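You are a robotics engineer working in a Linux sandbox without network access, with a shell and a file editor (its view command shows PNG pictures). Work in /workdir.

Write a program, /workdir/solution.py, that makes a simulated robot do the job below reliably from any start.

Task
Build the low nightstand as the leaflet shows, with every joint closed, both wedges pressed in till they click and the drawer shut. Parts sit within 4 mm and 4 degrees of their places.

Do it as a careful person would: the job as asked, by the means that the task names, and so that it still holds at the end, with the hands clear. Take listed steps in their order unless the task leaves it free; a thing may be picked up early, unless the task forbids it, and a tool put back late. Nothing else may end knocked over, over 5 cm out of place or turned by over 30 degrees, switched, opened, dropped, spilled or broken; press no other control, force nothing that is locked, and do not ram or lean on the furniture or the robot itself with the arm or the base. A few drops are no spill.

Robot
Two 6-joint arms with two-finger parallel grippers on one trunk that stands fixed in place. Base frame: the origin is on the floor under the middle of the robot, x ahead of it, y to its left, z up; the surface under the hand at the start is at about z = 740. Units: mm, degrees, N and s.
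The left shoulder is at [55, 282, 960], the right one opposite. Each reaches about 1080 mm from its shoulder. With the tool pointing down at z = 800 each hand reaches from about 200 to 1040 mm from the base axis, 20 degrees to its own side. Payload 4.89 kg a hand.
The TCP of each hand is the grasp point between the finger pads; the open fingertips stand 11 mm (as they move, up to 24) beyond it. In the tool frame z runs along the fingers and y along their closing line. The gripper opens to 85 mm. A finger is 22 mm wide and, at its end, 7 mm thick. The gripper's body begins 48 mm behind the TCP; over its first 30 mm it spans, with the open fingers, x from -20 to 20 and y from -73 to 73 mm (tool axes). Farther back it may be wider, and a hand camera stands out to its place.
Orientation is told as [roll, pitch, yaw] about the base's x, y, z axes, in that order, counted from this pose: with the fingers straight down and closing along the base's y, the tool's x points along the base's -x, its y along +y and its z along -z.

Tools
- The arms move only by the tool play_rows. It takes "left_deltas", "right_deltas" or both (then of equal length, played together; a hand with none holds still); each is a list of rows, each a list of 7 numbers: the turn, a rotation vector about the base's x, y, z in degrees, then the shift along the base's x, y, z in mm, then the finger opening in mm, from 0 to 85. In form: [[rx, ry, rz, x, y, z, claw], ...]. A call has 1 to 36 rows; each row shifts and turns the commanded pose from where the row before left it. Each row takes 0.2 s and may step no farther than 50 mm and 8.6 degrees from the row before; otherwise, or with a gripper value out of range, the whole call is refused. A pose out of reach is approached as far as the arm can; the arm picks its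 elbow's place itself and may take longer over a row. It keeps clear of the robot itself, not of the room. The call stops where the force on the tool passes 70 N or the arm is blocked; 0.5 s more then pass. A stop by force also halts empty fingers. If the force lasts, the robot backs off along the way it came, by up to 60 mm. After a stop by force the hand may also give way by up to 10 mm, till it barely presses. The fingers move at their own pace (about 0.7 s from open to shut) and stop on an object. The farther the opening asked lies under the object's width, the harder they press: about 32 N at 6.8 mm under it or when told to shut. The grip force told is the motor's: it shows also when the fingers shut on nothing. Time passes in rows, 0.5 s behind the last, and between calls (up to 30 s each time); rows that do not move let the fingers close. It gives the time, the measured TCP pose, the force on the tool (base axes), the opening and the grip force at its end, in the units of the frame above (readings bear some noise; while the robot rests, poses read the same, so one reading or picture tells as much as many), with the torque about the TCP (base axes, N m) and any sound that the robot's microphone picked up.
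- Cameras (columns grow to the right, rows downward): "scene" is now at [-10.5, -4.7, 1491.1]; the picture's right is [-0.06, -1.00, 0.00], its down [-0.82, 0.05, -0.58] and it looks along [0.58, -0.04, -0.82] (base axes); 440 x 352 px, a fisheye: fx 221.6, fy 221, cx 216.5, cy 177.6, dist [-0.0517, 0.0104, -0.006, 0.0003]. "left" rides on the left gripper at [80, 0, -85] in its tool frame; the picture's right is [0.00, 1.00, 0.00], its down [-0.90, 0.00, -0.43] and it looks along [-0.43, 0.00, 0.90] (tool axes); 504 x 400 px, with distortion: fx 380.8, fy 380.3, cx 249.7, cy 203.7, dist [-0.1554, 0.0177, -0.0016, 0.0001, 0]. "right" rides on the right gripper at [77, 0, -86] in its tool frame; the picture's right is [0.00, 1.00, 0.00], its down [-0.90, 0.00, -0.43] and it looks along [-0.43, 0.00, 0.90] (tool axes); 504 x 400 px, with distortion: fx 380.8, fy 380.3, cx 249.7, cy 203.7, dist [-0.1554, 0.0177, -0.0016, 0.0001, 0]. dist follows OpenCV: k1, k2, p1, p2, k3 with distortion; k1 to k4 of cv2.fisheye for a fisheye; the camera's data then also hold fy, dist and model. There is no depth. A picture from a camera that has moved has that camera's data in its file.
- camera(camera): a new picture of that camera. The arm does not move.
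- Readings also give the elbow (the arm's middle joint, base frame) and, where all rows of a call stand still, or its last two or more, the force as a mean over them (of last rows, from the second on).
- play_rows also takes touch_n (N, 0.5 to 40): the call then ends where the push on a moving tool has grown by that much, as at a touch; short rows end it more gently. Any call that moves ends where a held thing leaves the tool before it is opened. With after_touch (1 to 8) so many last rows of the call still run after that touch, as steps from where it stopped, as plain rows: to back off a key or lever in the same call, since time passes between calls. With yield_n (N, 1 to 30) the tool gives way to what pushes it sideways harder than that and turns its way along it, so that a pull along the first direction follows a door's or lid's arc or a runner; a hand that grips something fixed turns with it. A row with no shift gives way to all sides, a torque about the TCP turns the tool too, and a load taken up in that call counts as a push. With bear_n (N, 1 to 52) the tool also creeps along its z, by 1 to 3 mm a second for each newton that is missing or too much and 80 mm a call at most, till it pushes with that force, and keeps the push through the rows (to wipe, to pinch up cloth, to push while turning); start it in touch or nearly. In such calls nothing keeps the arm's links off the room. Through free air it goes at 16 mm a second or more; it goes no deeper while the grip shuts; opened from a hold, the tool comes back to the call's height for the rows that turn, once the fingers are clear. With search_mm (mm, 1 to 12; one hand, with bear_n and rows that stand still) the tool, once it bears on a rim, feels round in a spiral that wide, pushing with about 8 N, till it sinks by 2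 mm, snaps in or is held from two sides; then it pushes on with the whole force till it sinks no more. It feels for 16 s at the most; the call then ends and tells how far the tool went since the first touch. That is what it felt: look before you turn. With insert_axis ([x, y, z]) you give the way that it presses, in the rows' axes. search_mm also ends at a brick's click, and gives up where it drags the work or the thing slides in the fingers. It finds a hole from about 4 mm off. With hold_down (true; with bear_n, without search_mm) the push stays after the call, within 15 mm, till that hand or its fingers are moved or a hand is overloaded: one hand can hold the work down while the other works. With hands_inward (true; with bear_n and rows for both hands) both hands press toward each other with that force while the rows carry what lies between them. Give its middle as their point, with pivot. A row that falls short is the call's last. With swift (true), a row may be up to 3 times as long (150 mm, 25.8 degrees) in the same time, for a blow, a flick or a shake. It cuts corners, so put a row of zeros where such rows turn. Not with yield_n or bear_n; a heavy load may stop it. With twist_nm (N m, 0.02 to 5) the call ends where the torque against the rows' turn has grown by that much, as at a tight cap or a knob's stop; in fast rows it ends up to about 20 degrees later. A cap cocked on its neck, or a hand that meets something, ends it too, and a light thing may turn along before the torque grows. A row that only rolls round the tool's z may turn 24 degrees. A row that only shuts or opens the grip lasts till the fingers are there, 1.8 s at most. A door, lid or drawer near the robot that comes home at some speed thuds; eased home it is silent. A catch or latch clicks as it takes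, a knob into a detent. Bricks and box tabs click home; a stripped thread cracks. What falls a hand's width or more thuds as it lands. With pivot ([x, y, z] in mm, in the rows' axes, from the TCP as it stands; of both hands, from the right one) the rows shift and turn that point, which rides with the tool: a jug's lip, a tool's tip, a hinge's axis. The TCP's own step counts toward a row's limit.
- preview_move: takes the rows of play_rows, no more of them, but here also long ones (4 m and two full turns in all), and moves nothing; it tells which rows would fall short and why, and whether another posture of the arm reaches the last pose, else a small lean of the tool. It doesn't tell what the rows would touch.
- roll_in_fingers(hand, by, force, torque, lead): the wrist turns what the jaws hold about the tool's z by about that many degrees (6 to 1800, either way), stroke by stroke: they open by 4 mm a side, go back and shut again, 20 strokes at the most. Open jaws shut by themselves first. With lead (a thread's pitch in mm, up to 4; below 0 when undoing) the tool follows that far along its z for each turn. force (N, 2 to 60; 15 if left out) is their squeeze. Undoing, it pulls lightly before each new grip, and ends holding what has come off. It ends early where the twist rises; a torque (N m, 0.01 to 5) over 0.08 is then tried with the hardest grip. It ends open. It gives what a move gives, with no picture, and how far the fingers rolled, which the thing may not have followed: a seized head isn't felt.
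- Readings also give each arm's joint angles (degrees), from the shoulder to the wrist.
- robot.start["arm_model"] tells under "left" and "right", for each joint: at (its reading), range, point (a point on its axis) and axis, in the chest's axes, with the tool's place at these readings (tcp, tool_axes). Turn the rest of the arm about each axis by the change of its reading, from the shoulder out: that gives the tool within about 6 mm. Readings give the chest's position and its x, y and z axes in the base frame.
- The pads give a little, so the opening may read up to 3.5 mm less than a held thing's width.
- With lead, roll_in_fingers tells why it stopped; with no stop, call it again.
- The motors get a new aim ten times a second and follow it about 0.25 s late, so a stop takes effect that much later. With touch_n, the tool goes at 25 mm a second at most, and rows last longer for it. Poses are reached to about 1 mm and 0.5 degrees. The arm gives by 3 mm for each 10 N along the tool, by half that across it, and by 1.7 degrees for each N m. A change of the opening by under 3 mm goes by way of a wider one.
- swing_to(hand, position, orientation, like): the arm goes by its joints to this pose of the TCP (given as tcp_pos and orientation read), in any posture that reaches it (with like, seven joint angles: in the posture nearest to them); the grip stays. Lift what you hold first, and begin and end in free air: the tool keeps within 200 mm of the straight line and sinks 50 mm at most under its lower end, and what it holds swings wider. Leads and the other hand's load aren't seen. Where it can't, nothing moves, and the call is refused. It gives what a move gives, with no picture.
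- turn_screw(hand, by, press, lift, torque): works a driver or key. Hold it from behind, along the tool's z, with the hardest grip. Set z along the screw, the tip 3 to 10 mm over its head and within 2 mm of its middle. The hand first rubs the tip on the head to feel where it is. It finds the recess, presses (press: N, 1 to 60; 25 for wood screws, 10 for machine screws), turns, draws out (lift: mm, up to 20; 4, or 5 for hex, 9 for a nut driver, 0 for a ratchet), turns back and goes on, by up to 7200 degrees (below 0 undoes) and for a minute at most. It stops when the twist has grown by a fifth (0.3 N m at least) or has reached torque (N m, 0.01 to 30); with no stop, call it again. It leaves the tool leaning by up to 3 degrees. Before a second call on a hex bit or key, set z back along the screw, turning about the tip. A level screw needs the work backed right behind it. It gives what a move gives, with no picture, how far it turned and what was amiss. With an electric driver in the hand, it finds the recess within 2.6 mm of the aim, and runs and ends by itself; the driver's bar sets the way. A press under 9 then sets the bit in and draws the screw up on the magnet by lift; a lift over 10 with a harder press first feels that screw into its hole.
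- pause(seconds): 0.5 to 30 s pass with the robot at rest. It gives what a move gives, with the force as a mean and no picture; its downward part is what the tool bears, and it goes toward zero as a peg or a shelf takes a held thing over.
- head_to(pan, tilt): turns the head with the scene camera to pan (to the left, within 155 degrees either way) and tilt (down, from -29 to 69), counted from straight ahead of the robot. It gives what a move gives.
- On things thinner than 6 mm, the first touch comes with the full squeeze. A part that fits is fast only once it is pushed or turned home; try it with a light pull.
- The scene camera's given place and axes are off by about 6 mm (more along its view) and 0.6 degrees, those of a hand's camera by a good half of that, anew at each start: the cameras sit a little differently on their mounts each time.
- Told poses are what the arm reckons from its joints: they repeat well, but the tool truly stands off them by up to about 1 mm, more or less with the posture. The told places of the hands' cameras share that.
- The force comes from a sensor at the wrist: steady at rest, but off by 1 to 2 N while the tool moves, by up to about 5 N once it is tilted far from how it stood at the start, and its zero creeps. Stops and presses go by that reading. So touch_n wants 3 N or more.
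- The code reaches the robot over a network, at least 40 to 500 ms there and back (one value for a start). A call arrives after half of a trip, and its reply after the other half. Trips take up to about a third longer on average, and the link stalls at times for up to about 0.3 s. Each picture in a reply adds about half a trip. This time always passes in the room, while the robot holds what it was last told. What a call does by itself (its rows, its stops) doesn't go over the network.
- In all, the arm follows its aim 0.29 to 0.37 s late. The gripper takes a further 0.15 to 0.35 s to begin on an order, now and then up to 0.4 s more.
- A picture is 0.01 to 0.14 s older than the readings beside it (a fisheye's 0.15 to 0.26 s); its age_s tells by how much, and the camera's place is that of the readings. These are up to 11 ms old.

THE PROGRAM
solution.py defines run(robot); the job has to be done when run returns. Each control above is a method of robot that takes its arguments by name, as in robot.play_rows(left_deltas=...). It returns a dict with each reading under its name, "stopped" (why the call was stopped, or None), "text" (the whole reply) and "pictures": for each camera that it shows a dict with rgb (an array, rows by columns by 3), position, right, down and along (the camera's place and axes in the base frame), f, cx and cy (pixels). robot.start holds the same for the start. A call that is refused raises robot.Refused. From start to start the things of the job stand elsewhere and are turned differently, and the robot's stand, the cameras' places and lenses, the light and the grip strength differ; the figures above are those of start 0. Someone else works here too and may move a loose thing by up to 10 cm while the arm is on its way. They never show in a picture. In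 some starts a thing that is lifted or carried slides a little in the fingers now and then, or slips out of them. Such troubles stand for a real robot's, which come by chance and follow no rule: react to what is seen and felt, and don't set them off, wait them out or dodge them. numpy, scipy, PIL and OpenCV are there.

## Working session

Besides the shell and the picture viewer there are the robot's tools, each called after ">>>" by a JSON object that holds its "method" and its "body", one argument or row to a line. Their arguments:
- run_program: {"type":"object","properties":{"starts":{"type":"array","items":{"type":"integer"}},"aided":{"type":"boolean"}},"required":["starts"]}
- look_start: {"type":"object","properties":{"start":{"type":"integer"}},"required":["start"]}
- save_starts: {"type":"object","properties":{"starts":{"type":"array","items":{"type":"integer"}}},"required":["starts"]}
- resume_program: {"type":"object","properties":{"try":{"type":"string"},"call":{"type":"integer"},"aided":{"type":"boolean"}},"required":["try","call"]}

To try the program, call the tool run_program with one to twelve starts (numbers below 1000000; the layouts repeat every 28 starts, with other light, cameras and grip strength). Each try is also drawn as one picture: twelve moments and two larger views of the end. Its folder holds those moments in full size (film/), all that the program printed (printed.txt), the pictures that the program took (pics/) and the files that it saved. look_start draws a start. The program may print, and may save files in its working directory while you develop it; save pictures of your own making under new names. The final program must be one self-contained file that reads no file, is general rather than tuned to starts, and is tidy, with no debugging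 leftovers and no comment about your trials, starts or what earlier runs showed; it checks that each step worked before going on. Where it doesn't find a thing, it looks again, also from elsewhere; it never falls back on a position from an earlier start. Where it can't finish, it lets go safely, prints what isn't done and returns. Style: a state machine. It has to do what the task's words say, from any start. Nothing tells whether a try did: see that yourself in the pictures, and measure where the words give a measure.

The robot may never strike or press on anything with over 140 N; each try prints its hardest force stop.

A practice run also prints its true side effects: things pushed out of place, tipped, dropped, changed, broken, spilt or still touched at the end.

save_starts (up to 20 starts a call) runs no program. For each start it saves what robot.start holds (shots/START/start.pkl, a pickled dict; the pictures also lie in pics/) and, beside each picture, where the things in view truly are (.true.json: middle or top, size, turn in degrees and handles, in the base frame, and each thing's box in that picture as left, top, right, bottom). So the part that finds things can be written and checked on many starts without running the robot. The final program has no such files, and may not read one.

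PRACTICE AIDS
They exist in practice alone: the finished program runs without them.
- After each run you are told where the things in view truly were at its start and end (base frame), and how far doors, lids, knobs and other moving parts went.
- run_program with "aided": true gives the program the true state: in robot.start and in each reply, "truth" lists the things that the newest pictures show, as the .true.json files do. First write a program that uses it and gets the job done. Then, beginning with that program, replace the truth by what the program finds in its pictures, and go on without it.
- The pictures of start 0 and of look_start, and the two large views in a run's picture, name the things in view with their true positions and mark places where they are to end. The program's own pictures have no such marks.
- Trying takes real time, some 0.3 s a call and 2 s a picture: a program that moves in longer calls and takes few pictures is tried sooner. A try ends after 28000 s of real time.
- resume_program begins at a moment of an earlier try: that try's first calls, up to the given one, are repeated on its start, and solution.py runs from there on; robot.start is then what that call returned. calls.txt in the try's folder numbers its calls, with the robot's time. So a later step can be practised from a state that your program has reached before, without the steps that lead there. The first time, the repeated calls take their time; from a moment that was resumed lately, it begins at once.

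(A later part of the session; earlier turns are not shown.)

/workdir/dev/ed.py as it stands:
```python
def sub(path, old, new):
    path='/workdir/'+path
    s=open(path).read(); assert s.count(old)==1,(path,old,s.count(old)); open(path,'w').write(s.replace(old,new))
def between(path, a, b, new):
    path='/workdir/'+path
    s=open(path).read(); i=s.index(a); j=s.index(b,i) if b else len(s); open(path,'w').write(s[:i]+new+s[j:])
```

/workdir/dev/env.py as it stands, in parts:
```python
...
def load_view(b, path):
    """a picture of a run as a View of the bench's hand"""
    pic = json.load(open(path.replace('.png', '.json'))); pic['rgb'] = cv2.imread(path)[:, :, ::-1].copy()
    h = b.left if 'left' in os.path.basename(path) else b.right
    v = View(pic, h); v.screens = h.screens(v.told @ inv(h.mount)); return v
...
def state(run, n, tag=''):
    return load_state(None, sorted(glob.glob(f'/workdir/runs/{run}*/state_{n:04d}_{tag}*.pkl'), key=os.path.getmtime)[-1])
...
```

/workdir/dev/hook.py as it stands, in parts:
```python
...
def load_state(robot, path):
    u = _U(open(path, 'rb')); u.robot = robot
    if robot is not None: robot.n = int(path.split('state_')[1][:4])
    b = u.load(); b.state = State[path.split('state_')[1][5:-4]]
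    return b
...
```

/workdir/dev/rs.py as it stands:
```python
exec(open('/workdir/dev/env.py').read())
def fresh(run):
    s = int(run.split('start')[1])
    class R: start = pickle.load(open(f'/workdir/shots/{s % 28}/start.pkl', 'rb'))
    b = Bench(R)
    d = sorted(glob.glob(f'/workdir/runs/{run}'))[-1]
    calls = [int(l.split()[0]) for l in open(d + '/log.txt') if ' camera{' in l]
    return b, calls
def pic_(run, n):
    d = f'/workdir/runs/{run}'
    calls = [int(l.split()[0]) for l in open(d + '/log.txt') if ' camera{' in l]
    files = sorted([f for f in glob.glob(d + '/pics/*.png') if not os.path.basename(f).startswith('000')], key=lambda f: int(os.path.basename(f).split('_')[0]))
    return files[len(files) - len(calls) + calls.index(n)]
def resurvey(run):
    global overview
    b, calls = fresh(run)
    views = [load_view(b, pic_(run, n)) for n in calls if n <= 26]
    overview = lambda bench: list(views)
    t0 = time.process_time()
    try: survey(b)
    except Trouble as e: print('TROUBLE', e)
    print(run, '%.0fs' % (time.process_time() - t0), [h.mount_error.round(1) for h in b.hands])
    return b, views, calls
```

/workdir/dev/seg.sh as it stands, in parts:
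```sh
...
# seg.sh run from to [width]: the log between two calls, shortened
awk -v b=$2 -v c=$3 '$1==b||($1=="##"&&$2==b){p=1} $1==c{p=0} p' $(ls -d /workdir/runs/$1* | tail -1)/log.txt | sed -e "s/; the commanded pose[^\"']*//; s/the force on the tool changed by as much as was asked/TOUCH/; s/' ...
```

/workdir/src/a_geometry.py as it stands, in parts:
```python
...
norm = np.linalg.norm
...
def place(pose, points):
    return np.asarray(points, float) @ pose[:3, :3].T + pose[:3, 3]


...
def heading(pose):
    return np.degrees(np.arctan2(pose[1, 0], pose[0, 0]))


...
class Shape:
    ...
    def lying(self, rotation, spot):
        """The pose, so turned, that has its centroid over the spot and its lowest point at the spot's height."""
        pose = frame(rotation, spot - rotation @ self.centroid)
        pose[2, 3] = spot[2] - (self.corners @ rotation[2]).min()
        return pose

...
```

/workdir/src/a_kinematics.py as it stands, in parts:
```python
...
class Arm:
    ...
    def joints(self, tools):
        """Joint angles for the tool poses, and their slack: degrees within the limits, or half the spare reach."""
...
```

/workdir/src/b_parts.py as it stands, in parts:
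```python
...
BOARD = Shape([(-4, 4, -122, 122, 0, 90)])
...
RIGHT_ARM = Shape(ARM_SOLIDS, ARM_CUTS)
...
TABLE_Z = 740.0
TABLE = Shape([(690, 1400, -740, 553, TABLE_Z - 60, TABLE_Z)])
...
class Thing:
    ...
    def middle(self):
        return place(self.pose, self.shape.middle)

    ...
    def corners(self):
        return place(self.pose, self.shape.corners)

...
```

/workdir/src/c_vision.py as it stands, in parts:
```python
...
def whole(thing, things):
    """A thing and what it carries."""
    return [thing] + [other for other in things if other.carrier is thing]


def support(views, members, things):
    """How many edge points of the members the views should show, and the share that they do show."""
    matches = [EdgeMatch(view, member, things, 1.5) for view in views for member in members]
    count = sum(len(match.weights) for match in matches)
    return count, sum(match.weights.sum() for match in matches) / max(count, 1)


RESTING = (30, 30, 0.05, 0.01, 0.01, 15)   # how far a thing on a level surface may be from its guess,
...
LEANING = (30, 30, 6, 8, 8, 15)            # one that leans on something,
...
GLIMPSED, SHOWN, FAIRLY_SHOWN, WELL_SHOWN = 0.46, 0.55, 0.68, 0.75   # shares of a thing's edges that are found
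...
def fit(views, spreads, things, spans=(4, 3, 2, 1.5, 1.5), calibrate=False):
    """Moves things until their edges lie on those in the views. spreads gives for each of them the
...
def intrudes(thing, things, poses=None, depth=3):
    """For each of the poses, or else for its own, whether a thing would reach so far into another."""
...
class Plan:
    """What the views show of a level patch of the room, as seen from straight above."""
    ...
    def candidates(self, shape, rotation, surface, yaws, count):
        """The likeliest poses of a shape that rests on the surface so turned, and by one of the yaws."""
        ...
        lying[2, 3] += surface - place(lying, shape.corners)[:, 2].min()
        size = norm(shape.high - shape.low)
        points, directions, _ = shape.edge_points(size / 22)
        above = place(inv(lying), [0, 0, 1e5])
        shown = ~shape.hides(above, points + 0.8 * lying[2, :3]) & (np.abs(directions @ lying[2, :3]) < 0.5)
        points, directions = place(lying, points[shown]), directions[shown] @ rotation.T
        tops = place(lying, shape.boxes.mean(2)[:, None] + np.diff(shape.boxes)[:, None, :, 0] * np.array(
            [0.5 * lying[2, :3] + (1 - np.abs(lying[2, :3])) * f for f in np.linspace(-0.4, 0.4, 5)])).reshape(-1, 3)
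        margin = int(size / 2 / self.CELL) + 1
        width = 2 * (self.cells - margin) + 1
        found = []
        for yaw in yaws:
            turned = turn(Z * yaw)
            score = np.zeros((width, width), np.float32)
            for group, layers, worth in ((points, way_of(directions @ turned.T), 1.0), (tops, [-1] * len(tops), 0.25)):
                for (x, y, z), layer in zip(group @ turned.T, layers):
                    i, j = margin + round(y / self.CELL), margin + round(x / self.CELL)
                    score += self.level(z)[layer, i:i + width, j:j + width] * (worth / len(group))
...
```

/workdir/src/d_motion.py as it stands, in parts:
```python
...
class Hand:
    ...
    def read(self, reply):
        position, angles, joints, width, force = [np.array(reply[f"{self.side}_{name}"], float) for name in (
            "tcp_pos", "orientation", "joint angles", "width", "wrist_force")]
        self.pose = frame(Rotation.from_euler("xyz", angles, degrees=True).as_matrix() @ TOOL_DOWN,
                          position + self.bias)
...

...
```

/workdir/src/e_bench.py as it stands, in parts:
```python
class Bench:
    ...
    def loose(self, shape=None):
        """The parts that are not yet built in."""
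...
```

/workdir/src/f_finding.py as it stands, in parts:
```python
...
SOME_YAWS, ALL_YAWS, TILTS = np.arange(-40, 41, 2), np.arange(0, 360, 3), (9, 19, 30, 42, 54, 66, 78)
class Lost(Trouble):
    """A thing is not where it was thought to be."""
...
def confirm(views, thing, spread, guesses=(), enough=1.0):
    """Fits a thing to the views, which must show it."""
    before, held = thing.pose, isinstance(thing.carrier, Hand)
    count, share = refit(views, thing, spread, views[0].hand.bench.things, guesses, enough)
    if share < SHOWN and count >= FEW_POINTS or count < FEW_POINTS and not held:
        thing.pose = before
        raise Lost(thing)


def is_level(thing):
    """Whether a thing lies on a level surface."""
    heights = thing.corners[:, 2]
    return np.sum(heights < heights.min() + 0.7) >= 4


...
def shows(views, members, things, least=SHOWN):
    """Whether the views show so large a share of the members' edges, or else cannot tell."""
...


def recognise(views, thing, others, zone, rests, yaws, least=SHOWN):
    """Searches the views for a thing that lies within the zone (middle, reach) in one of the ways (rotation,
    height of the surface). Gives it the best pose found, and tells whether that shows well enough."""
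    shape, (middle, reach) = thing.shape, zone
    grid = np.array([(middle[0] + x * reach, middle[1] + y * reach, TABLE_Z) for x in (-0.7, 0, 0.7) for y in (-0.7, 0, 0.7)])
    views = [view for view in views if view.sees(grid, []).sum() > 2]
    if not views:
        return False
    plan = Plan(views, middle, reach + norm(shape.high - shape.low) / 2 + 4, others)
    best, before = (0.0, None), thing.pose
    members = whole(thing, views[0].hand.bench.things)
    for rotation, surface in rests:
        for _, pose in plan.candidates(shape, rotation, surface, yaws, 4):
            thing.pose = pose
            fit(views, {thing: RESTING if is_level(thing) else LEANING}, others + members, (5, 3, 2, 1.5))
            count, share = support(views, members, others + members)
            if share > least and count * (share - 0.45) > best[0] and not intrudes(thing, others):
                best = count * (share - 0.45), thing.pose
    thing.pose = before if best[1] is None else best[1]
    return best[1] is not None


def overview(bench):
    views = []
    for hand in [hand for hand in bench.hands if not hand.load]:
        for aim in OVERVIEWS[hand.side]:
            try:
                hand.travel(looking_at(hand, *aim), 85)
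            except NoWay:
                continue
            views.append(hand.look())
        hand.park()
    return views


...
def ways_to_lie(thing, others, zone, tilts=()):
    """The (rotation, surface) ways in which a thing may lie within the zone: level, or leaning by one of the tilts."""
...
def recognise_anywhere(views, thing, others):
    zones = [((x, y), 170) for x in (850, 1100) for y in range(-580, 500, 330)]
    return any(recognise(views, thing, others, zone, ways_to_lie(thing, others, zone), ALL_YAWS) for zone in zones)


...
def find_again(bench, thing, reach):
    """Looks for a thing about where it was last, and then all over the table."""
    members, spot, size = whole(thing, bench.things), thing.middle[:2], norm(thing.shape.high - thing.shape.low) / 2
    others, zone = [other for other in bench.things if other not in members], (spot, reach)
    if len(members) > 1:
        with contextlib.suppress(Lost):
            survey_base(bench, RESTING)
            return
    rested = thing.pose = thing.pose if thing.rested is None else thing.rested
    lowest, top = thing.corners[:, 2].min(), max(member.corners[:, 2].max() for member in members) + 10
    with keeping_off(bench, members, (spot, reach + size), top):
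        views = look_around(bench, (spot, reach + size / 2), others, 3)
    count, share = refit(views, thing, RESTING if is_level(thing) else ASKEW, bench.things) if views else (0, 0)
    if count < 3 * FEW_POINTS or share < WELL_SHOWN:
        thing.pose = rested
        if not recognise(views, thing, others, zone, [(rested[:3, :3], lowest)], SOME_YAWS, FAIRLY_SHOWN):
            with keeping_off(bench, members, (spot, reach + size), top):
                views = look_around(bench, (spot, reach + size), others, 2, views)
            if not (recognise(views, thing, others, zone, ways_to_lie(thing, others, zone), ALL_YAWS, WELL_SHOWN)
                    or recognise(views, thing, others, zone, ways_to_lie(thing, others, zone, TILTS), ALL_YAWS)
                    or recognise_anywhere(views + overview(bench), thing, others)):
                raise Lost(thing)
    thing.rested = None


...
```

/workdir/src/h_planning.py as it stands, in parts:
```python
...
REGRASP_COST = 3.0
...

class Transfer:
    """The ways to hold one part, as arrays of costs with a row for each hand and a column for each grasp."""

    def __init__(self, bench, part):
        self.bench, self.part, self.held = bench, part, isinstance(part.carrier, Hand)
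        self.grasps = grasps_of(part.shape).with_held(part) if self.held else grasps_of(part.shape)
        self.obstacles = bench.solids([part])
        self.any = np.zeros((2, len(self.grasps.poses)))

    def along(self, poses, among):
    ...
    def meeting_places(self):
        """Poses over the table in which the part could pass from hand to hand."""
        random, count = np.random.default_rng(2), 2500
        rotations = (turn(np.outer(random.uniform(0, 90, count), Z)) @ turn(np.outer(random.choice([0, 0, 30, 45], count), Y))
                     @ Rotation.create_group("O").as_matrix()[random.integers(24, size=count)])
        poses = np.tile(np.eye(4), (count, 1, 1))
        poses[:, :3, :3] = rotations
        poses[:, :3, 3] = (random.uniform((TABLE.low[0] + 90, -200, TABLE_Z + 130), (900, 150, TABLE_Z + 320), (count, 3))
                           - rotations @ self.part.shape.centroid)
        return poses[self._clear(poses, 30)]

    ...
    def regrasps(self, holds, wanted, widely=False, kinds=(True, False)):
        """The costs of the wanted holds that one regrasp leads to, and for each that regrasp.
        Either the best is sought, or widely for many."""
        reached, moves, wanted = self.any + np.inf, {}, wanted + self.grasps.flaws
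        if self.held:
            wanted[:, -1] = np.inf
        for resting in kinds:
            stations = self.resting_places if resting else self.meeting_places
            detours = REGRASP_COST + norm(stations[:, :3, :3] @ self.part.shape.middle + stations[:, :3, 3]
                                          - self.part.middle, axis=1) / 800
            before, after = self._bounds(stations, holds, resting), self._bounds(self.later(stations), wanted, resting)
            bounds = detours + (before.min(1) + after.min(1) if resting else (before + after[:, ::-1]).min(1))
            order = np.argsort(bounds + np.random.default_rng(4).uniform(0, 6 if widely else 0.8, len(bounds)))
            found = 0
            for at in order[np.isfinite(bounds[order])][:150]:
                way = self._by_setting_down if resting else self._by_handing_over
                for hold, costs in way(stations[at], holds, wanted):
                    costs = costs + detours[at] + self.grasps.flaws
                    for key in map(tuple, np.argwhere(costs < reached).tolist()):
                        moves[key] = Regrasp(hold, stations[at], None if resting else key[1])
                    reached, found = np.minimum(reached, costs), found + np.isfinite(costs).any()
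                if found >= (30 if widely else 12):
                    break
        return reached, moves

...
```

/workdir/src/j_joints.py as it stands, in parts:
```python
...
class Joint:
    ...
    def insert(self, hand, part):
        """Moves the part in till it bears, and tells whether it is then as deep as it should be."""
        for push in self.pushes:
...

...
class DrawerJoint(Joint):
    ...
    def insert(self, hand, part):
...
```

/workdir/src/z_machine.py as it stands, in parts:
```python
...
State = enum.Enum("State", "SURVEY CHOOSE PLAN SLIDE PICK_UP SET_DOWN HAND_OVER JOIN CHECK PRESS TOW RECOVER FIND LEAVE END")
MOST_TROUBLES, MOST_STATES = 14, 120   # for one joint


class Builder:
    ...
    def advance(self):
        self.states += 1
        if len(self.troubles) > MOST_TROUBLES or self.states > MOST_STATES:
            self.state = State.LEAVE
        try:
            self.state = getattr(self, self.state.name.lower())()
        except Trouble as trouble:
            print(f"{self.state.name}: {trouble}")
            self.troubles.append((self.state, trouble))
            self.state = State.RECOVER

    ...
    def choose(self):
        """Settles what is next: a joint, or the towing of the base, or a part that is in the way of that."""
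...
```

View /tmp/a.png

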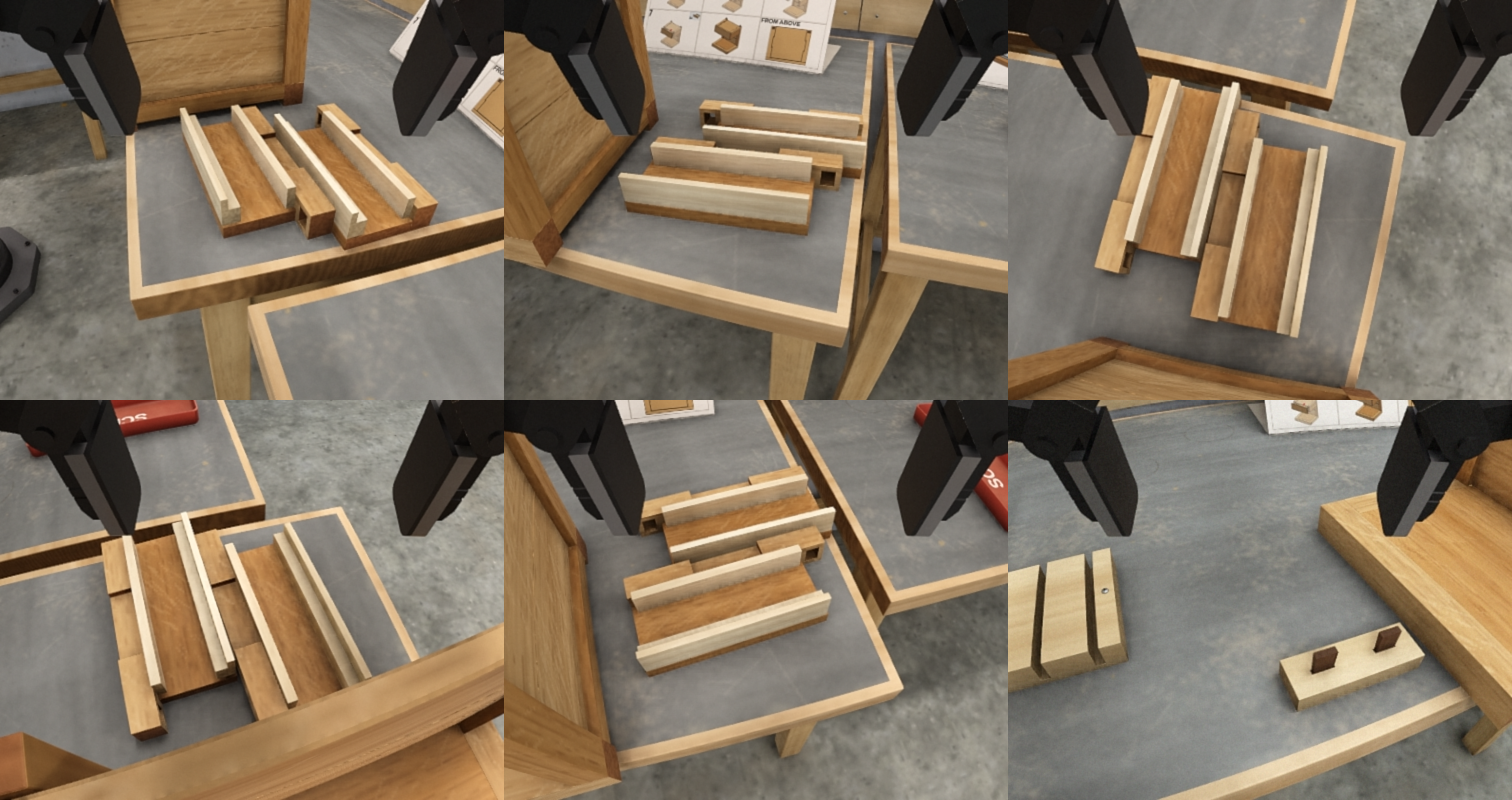

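```bash
cd /workdir; sed -n 383,449p runs/038_start39/log.txt | grep -v "camera{" | sed -e "s/; the commanded pose[^\"']*//; s/, / /g" | cut -c1-200; grep -h "TROUBLE.*slipped" runs/03[58]_*/log.txt
```

```text
## 242 CHECK middle back board t=671
244 t=678.2  Rx21 d=[-2.2 -88.5 -80.0] c=34 -> [826.1 -512.5 918.5] [-0.5 -52.9 90.3] F[-2.8 2.0 0.0] M[-0.15 -0.31 -0.36] w=34.4 g=0.0 
246 t=686.8  Rx30 d=[0.8 154.9 251.6] c=34 -> [827.2 -357.9 1169.7] [0.1 7.6 -90.4] F[-1.1 -0.2 0.9] M[0.03 -0.15 -0.03] w=34.4 g=0.1 
   doubt 6.08 -> 0.83 with 2 views 3.6s
   FIT back board 3 n=449 share=0.59 moved [ 0.3  0.1 28.5 -0.2  0.3  0.1] mine-true [0.1 -2.3 27.0] tilt 0
   FIT back board 3 n=431 share=0.64 moved [ 0.   0.  -0.   0.   0.1 -0. ] mine-true [0.1 -2.7 27.0] tilt 0
   FIT post 3 n=353 share=0.79 moved [-0.3 -0.4  0.1  0.2 -0.3  0.6] mine-true [-0.7 0.2 0.1] tilt 0
   FIT post 3 n=516 share=0.76 moved [-0.7 -1.3  0.1 -0.  -0.  -0.3] mine-true [-0.2 -0.3 -2.1] tilt 0
   FIT back board 3 n=436 share=0.67 moved [ 0.  -0.  -0.   0.1  0.1  0. ] mine-true [0.1 -2.5 27.5] tilt 0
   ALL back board 3 n=438 share=0.67 moved [ 0.  -0.   0.6 -0.4  0.3 -0.1] mine-true [0.1 -2.4 27.6] tilt 0
   ALL post 3 n=362 share=0.78 moved [-2.4 -0.7  0.6 -0.  -0.2  2.2] mine-true [-0.9 0.7 0.5] tilt 0
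   ALL post 3 n=518 share=0.79 moved [-1.6 -2.4 -0.5  0.1 -0.3 -0.4] mine-true [-0.3 -0.4 -2.6] tilt 0
   view errors [[-0.2 -0.2 -0.0] [-0.1 0.2 -0.6] [0.3 -0.7 0.1]]
   CHECKED middle back board PRESS [[2.7 1.1 30.4] [1.1 1.1 27.8]] [ 1.1  2.  27.6 -0.6  0.6  0.2]
## 247 PRESS middle back board t=687
248 t=698.7  Rx19 d=[-0.1 -65.3 -86.0] c=0 -> [827.4 -423.7 1083.8] [0.1 -0.1 53.2] F[0.1 0.0 -0.1] M[0.02 0.02 -0.01] w=0.0 g=17.7 
   FIT back board 1 n=269 share=0.66 moved [ 9.4  4.5 -5.   0.8 -7.  -0.1] mine-true [5.4 -11.3 22.5] tilt 0
!! TROUBLE 249 PRESS the back board is not where it was
## 249 FIND middle back board t=699
250 t=705.8  Rx22 d=[-14.2 251.1 -158.1] c=0 -> [813.3 -172.6 925.4] [0.1 -32.4 -87.3] F[1.5 -0.5 -0.2] M[0.03 0.2 -0.14] w=0.0 g=18.1 
252 t=710.1  Rx14 d=[-177.9 -114.0 0.6] c=0 -> [634.2 -286.8 926.8] [0.0 -32.7 -27.4] F[0.8 -0.1 -0.2] M[0.05 0.09 -0.04] w=0.0 g=17.9 
   doubt 62.34 -> 1.00 with 2 views 1.6s
   FIT base 2 n=786 share=0.81 moved [-0.4 -0.4  0.  -0.   0.  -0. ] mine-true [-1.0 -0.8 0.0] tilt 0
   FOUND base [ 813. -311.  759.] mine-true [-0.8 -0.4 -0.0] tilt 0 3.2s
## 253 FIND middle back board t=710
## 253 CHECK middle back board t=710
255 t=719.3  Rx21 d=[190.1 -225.1 -8.1] c=0 -> [824.7 -511.7 918.6] [-0.3 -52.5 89.9] F[-2.7 1.4 0.7] M[-0.19 -0.29 -0.34] w=0.0 g=17.6 
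257 t=727.7  Rx30 d=[0.4 255.0 211.4] c=0 -> [825.0 -256.3 1129.6] [0.4 -12.3 -90.2] F[0.8 -0.6 0.3] M[0.1 0.12 -0.06] w=0.0 g=17.5 
   doubt 3.16 -> 0.79 with 2 views 3.9s
   FIT back board 3 n=169 share=0.82 moved [-0.4  0.   0.4 -0.   0.1 -0. ] mine-true [-2.6 -0.9 -0.9] tilt 0
   ALL back board 3 n=175 share=0.83 moved [-0.4  0.  -0.3 -0.   0.1 -0. ] mine-true [-2.6 -0.5 -1.2] tilt 0
   ALL post 3 n=373 share=0.83 moved [ 0.   0.2 -0.2  0.1  0.1 -0. ] mine-true [-0.8 -0.4 0.9] tilt 0
   ALL post 3 n=287 share=0.75 moved [-0.   0.4  1.5 -0.   0.2  0.3] mine-true [-1.5 -1.3 -1.1] tilt 0
   view errors [[0.2 -0.2 0.0] [0.1 -0.5 -0.5] [-0.0 0.2 0.4]]
   CHECKED middle back board CHOOSE [[-1.0 -0.3 -0.4] [-0.7 -0.3 -0.7]] [-0.6  0.1 -1.2 -0.1  0.2 -0.1]
   STEP PICK_UP hand 0 w 8.0 cover 1.00 [ 0. 99. 76.] [-0.   -0.97 -0.26] station [899.  23. 929.] 2190 2.8s
## 258 PICK_UP top back board t=728
259 t=735.5  Rx13 d=[-344.1 -344.1 -0.3] c=0 -> [481.3 -601.0 1129.6] [-0.1 -0.4 0.1] F[0.4 0.2 0.4] M[-0.01 0.08 -0.01] w=0.0 g=17.6 
260 t=741.0  Lx23 d=[236.7 -182.7 -290.8] c=16 -> [737.2 198.0 839.1] [-0.1 -75.0 0.1] F[1.5 -2.7 2.1] M[0.13 0.3 0.39] w=16.3 g=0.1 
   FIT back board 1 n=86 share=0.76 moved [-0.2 -0.1 -0.   0.  -0.   0.1] mine-true [-0.3 -0.6 -0.0] tilt 0
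262 t=744.5 {'touch_n': 12} Lx9 d=[63.9 -0.6 -17.0] c=16 -> [801.2 196.9 822.0] [0.0 -75.0 0.0] F[1.3 -2.7 2.0] M[0.12 0.3 0.38] w=16.3 g=0.1 
263 t=745.9  Lx1 d=[0.0 0.0 0.0] c=0 -> [801.1 196.9 821.9] [-0.1 -75.0 0.1] F[1.4 -2.4 1.8] M[0.09 0.26 0.3] w=7.9 g=25.2 
264 t=747.6  Lx5 d=[0.0 0.0 40.0] c=0 -> [801.3 197.3 861.4] [-0.1 -74.8 0.1] F[1.7 -2.6 0.1] M[0.13 0.33 0.35] w=7.9 g=25.0 
   FIT back board 1 n=77 share=0.84 moved [-0.   0.1 -0.  -0.1 -1.6  0.2] mine-true [0.5 -0.8 2.9] tilt 0
266 t=754.7  Rx28 d=[335.4 606.7 -222.4] c=0 -> [816.1 5.9 906.7] [0.5 -52.4 65.8] F[-2.2 1.7 0.8] M[-0.18 -0.22 -0.31] w=0.0 g=18.2 
   doubt 10.52 -> 0.61 with 1 views 0.4s
   FIT back board 2 n=224 share=0.87 moved [-0.5  0.1  0.2 -0.2  0.2  0.3] mine-true [0.1 -0.3 -0.3] tilt 0
   STEP HAND_OVER hand 0 w 8.0 cover 1.00 [-0. 99. 75.] [-0.   -0.97 -0.26] station [845.  39. 967.] 2559 3.9s
## 267 HAND_OVER top back board t=755
268 t=765.0  Rx25 d=[-335.4 -606.1 223.2] c=0 -> [480.7 -600.1 1130.6] [0.0 -0.1 0.3] F[0.3 -0.7 0.8] M[0.11 0.06 0.0] w=0.0 g=17.6 
269 t=773.2  Lx36 d=[102.3 -170.4 154.7] c=0 -> [903.1 26.5 1016.3] [40.9 1.3 -103.0] F[0.6 -1.8 0.6] M[0.26 0.32 0.17] w=7.9 g=25.0 
270 t=776.6  Lx13 d=[-86.8 1.8 49.6] c=0 -> [820.7 26.5 1062.4] [1.5 15.4 -155.8] F[0.3 0.3 1.4] M[-0.03 0.07 0.02] w=0.0 g=18.1 ['heard: thud thud' 'stopped in row 13 (left hand): the held thing left
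!! TROUBLE 270 HAND_OVER the back board slipped out of the left hand
271 t=779.1 {'touch_n': 25} Lx6 d=[-45.0 0.0 0.0] c=0 -> [776.1 26.0 1061.9] [1.6 15.5 -155.7] F[0.4 -0.4 0.8] M[0.08 0.06 0.04] w=0.0 g=18.4 ['heard: thud']
## 271 FIND top back board t=779
!! TROUBLE 272 HAND_OVER the back board slipped out of the left hand
!! TROUBLE 376 PICK_UP the right side arm slipped out of the right hand
!! TROUBLE 31 PICK_UP the post slipped out of the right hand
!! TROUBLE 116 PICK_UP the post slipped out of the right hand
!! TROUBLE 315 PICK_UP the left side arm slipped out of the right hand
!! TROUBLE 234 JOIN the back board slipped out of the right hand
!! TROUBLE 270 HAND_OVER the back board slipped out of the left hand
```

```bash
cd /workdir; cat > /tmp/t.py <<'E'
exec(open('/workdir/dev/rs.py').read())
run='038_start36'
B = state(run, 317, 'FIND'); b = B.bench; p = B.part
views = [load_view(b, pic_(run, n)) for n in (320, 322, 324, 326, 328)]
others = [t for t in b.things if t is not p]
r = [t for t in others if t.shape is RIGHT_ARM][0]; print('right arm', r.middle, heading(r.pose), support(views, [r], others))
zone = (p.middle[:2], 200); print(zone, [(rot[2].round(2), round(s)) for rot, s in p.shape.rests])
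t0 = time.process_time()
plan = Plan(views, zone[0], 200 + norm(p.shape.high - p.shape.low) / 2 + 4, others)
for rot, s in ways_to_lie(p, others, zone):
    cs = plan.candidates(p.shape, rot, s, ALL_YAWS, 4); t1 = time.process_time()
    for score, pose in cs:
        p.pose = pose; fit(views, {p: RESTING}, others + [p], (5, 3, 2, 1.5))
        print(rot[2].round(1), s, '%.2f' % score, p.middle.round(), '%d %.2f' % support(views, [p], others + [p]), intrudes(p, others))
    print('  t %.1f %.1f' % (t1 - t0, time.process_time() - t1)); t0 = time.process_time()
E
python /tmp/t.py
```

```text
right arm [ 940.84 -618.3   764.99] 95.59046756452666 (1137, np.float64(0.2650940785159874))
(array([ 838.47, -627.93]), 200) [(array([-0., -1.,  0.]), 73), (array([ 0.  ,  1.  , -0.08]), 36), (array([-0.,  0., -1.]), 17), (array([0., 0., 1.]), 16), (array([1., 0., 0.]), 7), (array([-0.92,  0.13,  0.38]), 6)]
[-0. -1.  0.] 740.0 0.67 [ 835. -599.  765.] 1393 0.83 [ True]
[-0. -1.  0.] 740.0 0.59 [ 838. -600.  765.] 1368 0.37 [ True]
[-0. -1.  0.] 740.0 0.56 [ 840. -597.  765.] 1431 0.26 [ True]
[-0. -1.  0.] 740.0 0.55 [ 813. -570.  765.] 1748 0.27 [False]
  t 2.2 1.1
[-0. -1.  0.] 778.0 0.50 [ 814. -602.  803.] 1538 0.25 [False]
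[-0. -1.  0.] 778.0 0.50 [ 837. -598.  803.] 1444 0.25 [ True]
[-0. -1.  0.] 778.0 0.50 [ 830. -606.  803.] 1534 0.22 [ True]
[-0. -1.  0.] 778.0 0.49 [ 812. -562.  803.] 1670 0.21 [False]
  t 2.6 1.3
[ 0.   1.  -0.1] 740.0 0.56 [ 835. -604.  761.] 600 0.29 [ True]
[ 0.   1.  -0.1] 740.0 0.55 [ 831. -569.  761.] 547 0.36 [ True]
[ 0.   1.  -0.1] 740.0 0.52 [ 759. -602.  761.] 817 0.29 [False]
[ 0.   1.  -0.1] 740.0 0.52 [ 759. -619.  761.] 856 0.28 [False]
  t 3.4 1.0
[ 0.   1.  -0.1] 778.0 0.53 [ 807. -606.  799.] 819 0.23 [False]
[ 0.   1.  -0.1] 778.0 0.52 [ 803. -560.  799.] 739 0.27 [False]
[ 0.   1.  -0.1] 778.0 0.49 [ 810. -606.  799.] 795 0.18 [False]
[ 0.   1.  -0.1] 778.0 0.49 [ 801. -576.  799.] 731 0.21 [False]
  t 3.7 1.1
[-0.  0. -1.] 740.0 0.54 [ 827. -554.  794.] 787 0.35 [False]
[-0.  0. -1.] 740.0 0.53 [ 830. -563.  794.] 784 0.21 [False]
[-0.  0. -1.] 740.0 0.53 [ 824. -576.  794.] 749 0.20 [False]
[-0.  0. -1.] 740.0 0.53 [ 835. -601.  794.] 1037 0.21 [False]
  t 0.8 1.1
[-0.  0. -1.] 778.0 0.55 [ 813. -552.  832.] 767 0.26 [False]
[-0.  0. -1.] 778.0 0.51 [ 823. -610.  832.] 827 0.21 [False]
[-0.  0. -1.] 778.0 0.50 [ 819. -552.  832.] 785 0.19 [False]
[-0.  0. -1.] 778.0 0.49 [ 830. -546.  832.] 759 0.16 [False]
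  t 1.0 1.2
[0. 0. 1.] 740.0 0.56 [ 822. -604.  794.] 1323 0.24 [False]
[0. 0. 1.] 740.0 0.55 [ 835. -605.  794.] 1003 0.23 [False]
[0. 0. 1.] 740.0 0.54 [ 826. -602.  794.] 1355 0.27 [False]
[0. 0. 1.] 740.0 0.54 [ 826. -554.  794.] 1009 0.30 [False]
  t 0.7 0.8
[0. 0. 1.] 778.0 0.50 [ 844. -548.  832.] 1078 0.16 [False]
[0. 0. 1.] 778.0 0.50 [ 838. -577.  832.] 1323 0.25 [False]
[0. 0. 1.] 778.0 0.49 [ 832. -552.  832.] 996 0.20 [False]
[0. 0. 1.] 778.0 0.49 [ 830. -551.  832.] 977 0.25 [False]
  t 0.6 0.9
[1. 0. 0.] 740.0 0.50 [ 863. -505.  855.] 899 0.17 [False]
[1. 0. 0.] 740.0 0.48 [ 849. -492.  856.] 1088 0.15 [False]
[1. 0. 0.] 740.0 0.47 [ 825. -558.  856.] 1145 0.17 [False]
[1. 0. 0.] 740.0 0.47 [ 827. -480.  856.] 996 0.17 [ True]
  t 1.2 1.2
[1. 0. 0.] 778.0 0.50 [ 852. -532.  893.] 848 0.16 [False]
[1. 0. 0.] 778.0 0.49 [ 854. -548.  893.] 745 0.22 [False]
[1. 0. 0.] 778.0 0.48 [ 852. -527.  893.] 868 0.21 [False]
[1. 0. 0.] 778.0 0.48 [ 854. -550.  893.] 829 0.21 [False]
  t 1.5 1.2
[-0.9  0.1  0.4] 740.0 0.58 [ 831. -590.  837.] 1221 0.15 [False]
[-0.9  0.1  0.4] 740.0 0.53 [ 822. -592.  837.] 1399 0.17 [False]
[-0.9  0.1  0.4] 740.0 0.50 [ 816. -594.  837.] 1475 0.19 [False]
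[-0.9  0.1  0.4] 740.0 0.48 [ 826. -588.  837.] 1242 0.17 [False]
  t 11.1 1.4
[-0.9  0.1  0.4] 778.0 0.48 [ 819. -536.  875.] 1212 0.15 [False]
[-0.9  0.1  0.4] 778.0 0.47 [ 856. -534.  875.] 963 0.19 [False]
[-0.9  0.1  0.4] 778.0 0.47 [ 823. -580.  875.] 1338 0.17 [False]
[-0.9  0.1  0.4] 778.0 0.47 [ 833. -536.  875.] 1043 0.15 [False]
  t 8.6 1.4
```

```bash
cd /workdir; python - <<'E'
import sys; sys.path.insert(0,'dev')
from ed import *
between('src/f_finding.py', """    best, before = (0.0, None), thing.pose
    members = whole""", "def overview", '''    best, before = (0.0, None), thing.pose
    members = whole(thing, views[0].hand.bench.things)
    candidates = [found for rotation, surface in rests for found in plan.candidates(shape, rotation, surface, yaws, 4)]
    for _, pose in sorted(candidates, key=lambda found: -found[0])[:30]:
        thing.pose = pose
        fit(views, {thing: RESTING if is_level(thing) else LEANING}, others + members, (5, 3, 2, 1.5))
        count, share = support(views, members, others + members)
        if share > least and count * (share - 0.45) > best[0] and not any(
                intrudes(thing, [other]) and not is_displaced(views, other, others) for other in others):
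            best = count * (share - 0.45), thing.pose
    thing.pose = before if best[1] is None else best[1]
    return best[1] is not None


def is_displaced(views, thing, things):
    """Whether the views show that a loose part is not where it was."""
    return thing in views[0].hand.bench.loose() and thing.carrier is None and not shows(views, [thing], things)


''')
sub('src/f_finding.py', """    zones = [((x, y), 170) for x in (850, 1100) for y in range(-580, 500, 330)]
    return any(recognise(views, thing, others, zone, ways_to_lie(thing, others, zone), ALL_YAWS) for zone in zones)""",
"""    zones = [((900, y), 210) for y in range(-560, 500, 320)]
    return any(recognise(views, thing, others, zone, ways_to_lie(thing, others, zone), ALL_YAWS, FAIRLY_SHOWN) for zone in zones)""")
sub('src/f_finding.py', """                raise Lost(thing)
    thing.rested = None
""", """                raise Lost(thing)
    thing.rested = None
    for other in others:
        if views and norm(other.middle - thing.middle) < 250 and is_displaced(views, other, bench.things):
            with contextlib.suppress(Lost):
                confirm(views, other, RESTING)
""")
sub('src/f_finding.py', '''"""Looks for a thing about where it was last, and then all over the table."""''', '''"""Looks for a thing about where it was last, and then all over the table; and for parts that it may have pushed."""''')
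sub('src/c_vision.py', """        margin = int(size / 2 / self.CELL) + 1
""", """        if np.abs(lying[2, :3]).max() < 0.9999:
            points[:, 2], tops[:, 2] = np.round(points[:, 2] / 4) * 4, np.round(tops[:, 2] / 4) * 4
        margin = int(size / 2 / self.CELL) + 1
""")
sub('src/h_planning.py', """            detours = REGRASP_COST + norm(stations[:, :3, :3] @ self.part.shape.middle + stations[:, :3, 3]
                                          - self.part.middle, axis=1) / 800
""", """            corners = self.part.shape.corners @ stations[:, :3, :3].swapaxes(1, 2) + stations[:, None, :3, 3]
            detours = REGRASP_COST + norm(corners.mean(1) - self.part.middle, axis=1) / 800 + exposure(corners)
""")
sub('src/h_planning.py', """class Transfer:
""", '''def exposure(corners):
    """The cost of holding a part with its corners so, from where it might tumble off the table if it slipped."""
    low, high = corners.min(1), corners.max(1)
    middles = (low + high) / 2
    inside = np.minimum(middles[:, :2] - TABLE.low[:2], TABLE.high[:2] - middles[:, :2]).min(1)
    return np.clip(100 + 0.6 * (high[:, 2] - TABLE_Z) - inside, 0, None) / 60


class Transfer:
''')
sub('src/h_planning.py', "(TABLE.low[0] + 90, -200, TABLE_Z + 130), (900, 150, TABLE_Z + 320)", "(TABLE.low[0] + 100, -200, TABLE_Z + 85), (980, 150, TABLE_Z + 300)")
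sub('src/h_planning.py', "np.random.default_rng(2), 2500", "np.random.default_rng(2), 4000")
sub('src/z_machine.py', """MOST_TROUBLES, MOST_STATES = 14, 120   # for one joint
""", """MOST_TROUBLES, MOST_STATES = 14, 120   # for one joint
MOST_FAILURES = {State.SURVEY: 4, State.FIND: 3, State.PLAN: 5}
""")
sub('src/z_machine.py', """        if len(self.troubles) > MOST_TROUBLES or self.states > MOST_STATES:
""", """        failures = collections.Counter(state for state, _ in self.troubles)
        if (len(self.troubles) > MOST_TROUBLES or self.states > MOST_STATES
                or any(failures[state] > most for state, most in MOST_FAILURES.items())):
""")
E
sed -n '/def _bounds/,/def _by_handing_over/p' src/h_planning.py
cat > /tmp/t.py <<'E'
exec(open('/workdir/dev/rs.py').read())
run='038_start36'
B = state(run, 317, 'FIND'); b = B.bench; p = B.part
later = [load_view(b, pic_(run, n)) for n in (320, 322, 324, 326, 328)]
k = [0]
def look_around(bench, zone, others, count, taken=()):
    k[0] += count; return later[:k[0]]
overview = lambda b: []
t0 = time.process_time(); find_again(b, p, 200); print('%.0fs' % (time.process_time() - t0), [(t.name, t.middle.round()) for t in b.loose() if 'arm' in t.name])
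B.missing = {}
for h in b.hands: h.pose = h.home; h.joints = h.arm.joints(h.home[None])[0][0]
print(B.choose(), B.plan(), B.step[1:] if isinstance(B.step, Slide) else (B.step.hold, B.step.station is not None and B.step.station[:3, 3]))
E
cat > /tmp/t2.py <<'E'
exec(open('/workdir/dev/rs.py').read())
for run in ('038_start39', '038_start16'):
    for f in sorted(glob.glob(f'/workdir/runs/{run}/state_*_CHOOSE.pkl')):
        B = load_state(None, f); b = B.bench
        if any(h.load for h in b.hands) or B.troubles: continue
        if B.choose() is not State.PLAN or (run == '038_start16') == (B.part.shape is BOARD): continue
        t0 = time.process_time()
        try: s = B.plan()
        except Trouble as e: print(f[-16:], e); continue
        if s is State.SLIDE: print(f[-16:], B.joint.name, 'slide'); continue
        st = B.step.station; c = None if st is None else place(st, B.part.shape.corners)
        print(f[-16:], B.joint.name, B.step.hold, 'cover %.2f' % B.grasps.covers[B.step.hold[1]], None if st is None else (c.mean(0).round(), np.ptp(c[:, 2]).round(), exposure(c[None]).round(1), B.step.taken), '%.1fs' % (time.process_time() - t0), flush=True)
E
(python /tmp/t.py > /tmp/1.txt 2>&1 & python /tmp/t2.py; wait); cat /tmp/1.txt; grep -E "STEP (PICK|HAND|SET)" runs/038_start16/log.txt | cut -c1-150
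```

```text
    def _bounds(self, stations, holds, resting):
        """For each station and hand, about the least that one of the holds costs there."""
        bounds, random = np.full((len(stations), 2), np.inf), np.random.default_rng(3)
        for side, hand in enumerate(self.bench.hands):
            chosen = np.flatnonzero(np.isfinite(holds[side]))
            chosen = chosen[np.argsort(holds[side, chosen] + random.uniform(0, 2.5, len(chosen)))[:160]]
            for rows in np.array_split(np.arange(len(stations)), len(stations) // 600 + 1) if len(chosen) else ():
                joints, costs = self.grasps.reach_costs(hand.arm, chosen, stations[rows])
                if resting:
                    reached = np.isfinite(costs)
                    wrists = hand.arm.wrists(joints[reached])
                    low = (wrists[..., 2] < TABLE_Z + np.array([63, 46])) & (wrists[..., 0] > TABLE.low[0] - 50)
                    costs[reached] += np.where(low.any(1), np.inf, 0)
                    costs[self._lowest(stations[rows], chosen) < 2] = np.inf
                bounds[rows, side] = (costs + holds[side, chosen]).min(1)
        return bounds

    def _lowest(self, stations, chosen):
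        """How far the hand stays above the surface on which the part rests."""
        ups, which = np.unique(stations[:, 2, :3].round(4), axis=0, return_inverse=True)
        lowest = np.zeros((len(ups), len(chosen)))
        for column, grasp in enumerate(chosen):
            hand = np.vstack([hand_shape(round(self.grasps.widths[grasp] + FINGER_GAP)).corners, CAMERA_SHAPE.corners])
            lowest[:, column] = (place(self.grasps.poses[grasp], hand) @ ups.T).min(0)
        return (lowest - (self.part.shape.corners @ ups.T).min(0)[:, None])[which.ravel()]

    def _by_setting_down(self, station, holds, wanted):
        before = holds + self.lifting(station, holds)
        if np.isfinite(before).any():
            yield best_of(before), before.min() + self.lifting_later(station, wanted)

    def _by_handing_over(self, station, holds, wanted):
_0163_CHOOSE.pkl lowest back board (0, 2018) cover 0.99 (array([ 963.,   38., 1016.]), np.float64(8.0), array([0.]), 2399) 4.1s
_0205_CHOOSE.pkl middle back board (0, 2023) cover 0.99 (array([970.,  27., 925.]), np.float64(69.0), array([0.]), 2553) 4.4s
_0258_CHOOSE.pkl top back board (0, 1727) cover 1.00 (array([909.,  31., 899.]), np.float64(52.0), array([0.]), 2428) 4.0s
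_0026_CHOOSE.pkl right post (1, 2261) cover 0.53 (array([ 882., -241.,  792.]), np.float64(30.0), array([0.]), None) 3.1s
_0042_CHOOSE.pkl right post (1, 2229) cover 0.58 None 0.5s
_0073_CHOOSE.pkl left side arm slide
_0081_CHOOSE.pkl left post (1, 2261) cover 0.53 (array([ 849., -224.,  792.]), np.float64(30.0), array([0.]), None) 4.9s
_0099_CHOOSE.pkl right side arm slide
_0108_CHOOSE.pkl right side arm slide
_0127_CHOOSE.pkl left post (1, 2230) cover 0.58 (array([896., -72., 917.]), np.float64(183.0), array([0.]), 2208) 9.7s
_0332_CHOOSE.pkl left side arm (1, 819) cover 0.38 (array([ 899., -235.,  799.]), np.float64(50.0), array([0.]), None) 3.8s
_0346_CHOOSE.pkl left side arm (1, 679) cover 0.35 None 0.2s
_0374_CHOOSE.pkl right side arm (1, 708) cover 0.32 (array([ 873., -541.,  813.]), np.float64(108.0), array([0.]), None) 4.6s
_0387_CHOOSE.pkl right side arm (1, 183) cover 0.69 None 0.3s
_0413_CHOOSE.pkl left wedge (1, 1792) cover 0.27 None 1.6s
_0448_CHOOSE.pkl right wedge (1, 1693) cover 0.22 None 1.8s
_0483_CHOOSE.pkl top panel (0, 139) cover 1.00 None 1.8s
_0507_CHOOSE.pkl drawer (0, 513) cover 0.94 None 1.0s
34s [('left side arm', array([ 835., -599.,  765.])), ('right side arm', array([ 947., -615.,  765.]))]
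State.PLAN State.SLIDE (<__main__.Hand object at 0x7f1f8cd479d0>, array([[  -0.99,    0.12,    0.  ,  826.25],
       [   0.12,    0.99,    0.  , -586.33],
       [   0.  ,    0.  ,   -1.  ,  788.8 ],
       [   0.  ,    0.  ,    0.  ,    1.  ]]), array([-35.36, -35.36,   0.  ]))
   STEP PICK_UP hand 1 w 34.0 cover 0.53 [-18.   0. 140.] [ 0.87  0.   -0.5 ] station [ 866. -200.  793.] None 4.4s
   STEP SET_DOWN hand 1 w 34.0 cover 0.53 [-18.  -0. 141.] [ 0.87 -0.   -0.5 ] station [ 866. -200.  793.] None 2.0s
   STEP PICK_UP hand 1 w 34.0 cover 0.58 [-16.   0. 119.] [ 0.71  0.   -0.71] station None None 0.6s
   STEP PICK_UP hand 1 w 34.0 cover 0.49 [-19.   0. 137.] [ 0.97  0.   -0.26] station [ 843. -193.  793.] None 4.3s
   STEP SET_DOWN hand 1 w 34.0 cover 0.47 [-20.  -0. 136.] [ 0.96 -0.   -0.26] station [ 879. -191.  793.] None 3.9s
   STEP PICK_UP hand 1 w 34.0 cover 0.62 [-14.   0. 121.] [1. 0. 0.] station [ 788. -117.  920.] 1064 5.8s
   STEP HAND_OVER hand 1 w 34.0 cover 0.62 [-14.   0. 122.] [ 1.   -0.   -0.01] station [796. -62. 971.] 1064 6.5s
   STEP HAND_OVER hand 0 w 30.0 cover 0.92 [ -0.  -6. 190.] [-0.01  0.87 -0.49] station [792. -66. 981.] 2085 1.7s
   STEP PICK_UP hand 0 w 8.0 cover 1.00 [ 0. 97. 71.] [-0.   -0.87 -0.5 ] station [810.  52. 908.] 2406 4.5s
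   STEP HAND_OVER hand 0 w 8.0 cover 1.00 [-0. 97. 71.] [ 0.01 -0.86 -0.51] station [ 897.   87. 1013.] 2406 1.9s
   STEP PICK_UP hand 0 w 8.0 cover 1.00 [ 0. 95. 74.] [-0.   -0.71 -0.71] station [855.  56. 951.] 2165 5.4s
   STEP HAND_OVER hand 0 w 8.0 cover 1.00 [-1. 96. 74.] [ 0.   -0.71 -0.71] station [ 781.  -24. 1030.] 2553 2.6s
   STEP PICK_UP hand 0 w 8.0 cover 1.00 [ 0. 99. 76.] [-0.   -0.97 -0.26] station [ 897.   87. 1013.] 2422 4.2s
   STEP HAND_OVER hand 0 w 8.0 cover 1.00 [-1. 99. 75.] [ 0.   -0.97 -0.26] station [ 897.   87. 1013.] 2553 4.8s
   STEP PICK_UP hand 1 w 38.0 cover 0.35 [-106.  -25.    9.] [-0.5   0.87  0.  ] station [ 748. -653.  756.] None 3.6s
   STEP SET_DOWN hand 1 w 38.0 cover 0.38 [-105.  -24.    9.] [-0.5   0.87  0.  ] station [ 784. -658.  756.] None 3.1s
   STEP PICK_UP hand 1 w 38.0 cover 0.35 [-119.  -25.    9.] [0.5  0.87 0.  ] station None None 0.2s
   STEP PICK_UP hand 1 w 38.0 cover 0.32 [-109.   27.    9.] [-0.26 -0.97 -0.  ] station [ 886. -617.  796.] None 5.3s
   STEP SET_DOWN hand 1 w 38.0 cover 0.32 [-110.   27.    9.] [-0.26 -0.97  0.  ] station [ 886. -617.  796.] None 4.4s
   STEP PICK_UP hand 1 w 26.0 cover 0.69 [-113.   -4.   26.] [-0. -0. -1.] station None None 0.3s
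   STEP PICK_UP hand 1 w 6.0 cover 0.27 [ 0.  8. 44.] [-0.   -0.5  -0.87] station None None 1.9s
   STEP PICK_UP hand 1 w 6.0 cover 0.22 [ 0. 17. 42.] [-0.   -0.71 -0.71] station None None 1.8s
   STEP PICK_UP hand 0 w 14.0 cover 1.00 [-95.  -4.   7.] [0.97 0.26 0.  ] station None None 1.9s
   STEP PICK_UP hand 0 w 18.0 cover 0.94 [-9. -7. 89.] [ 0.    0.5  -0.87] station None None 1.0s
```

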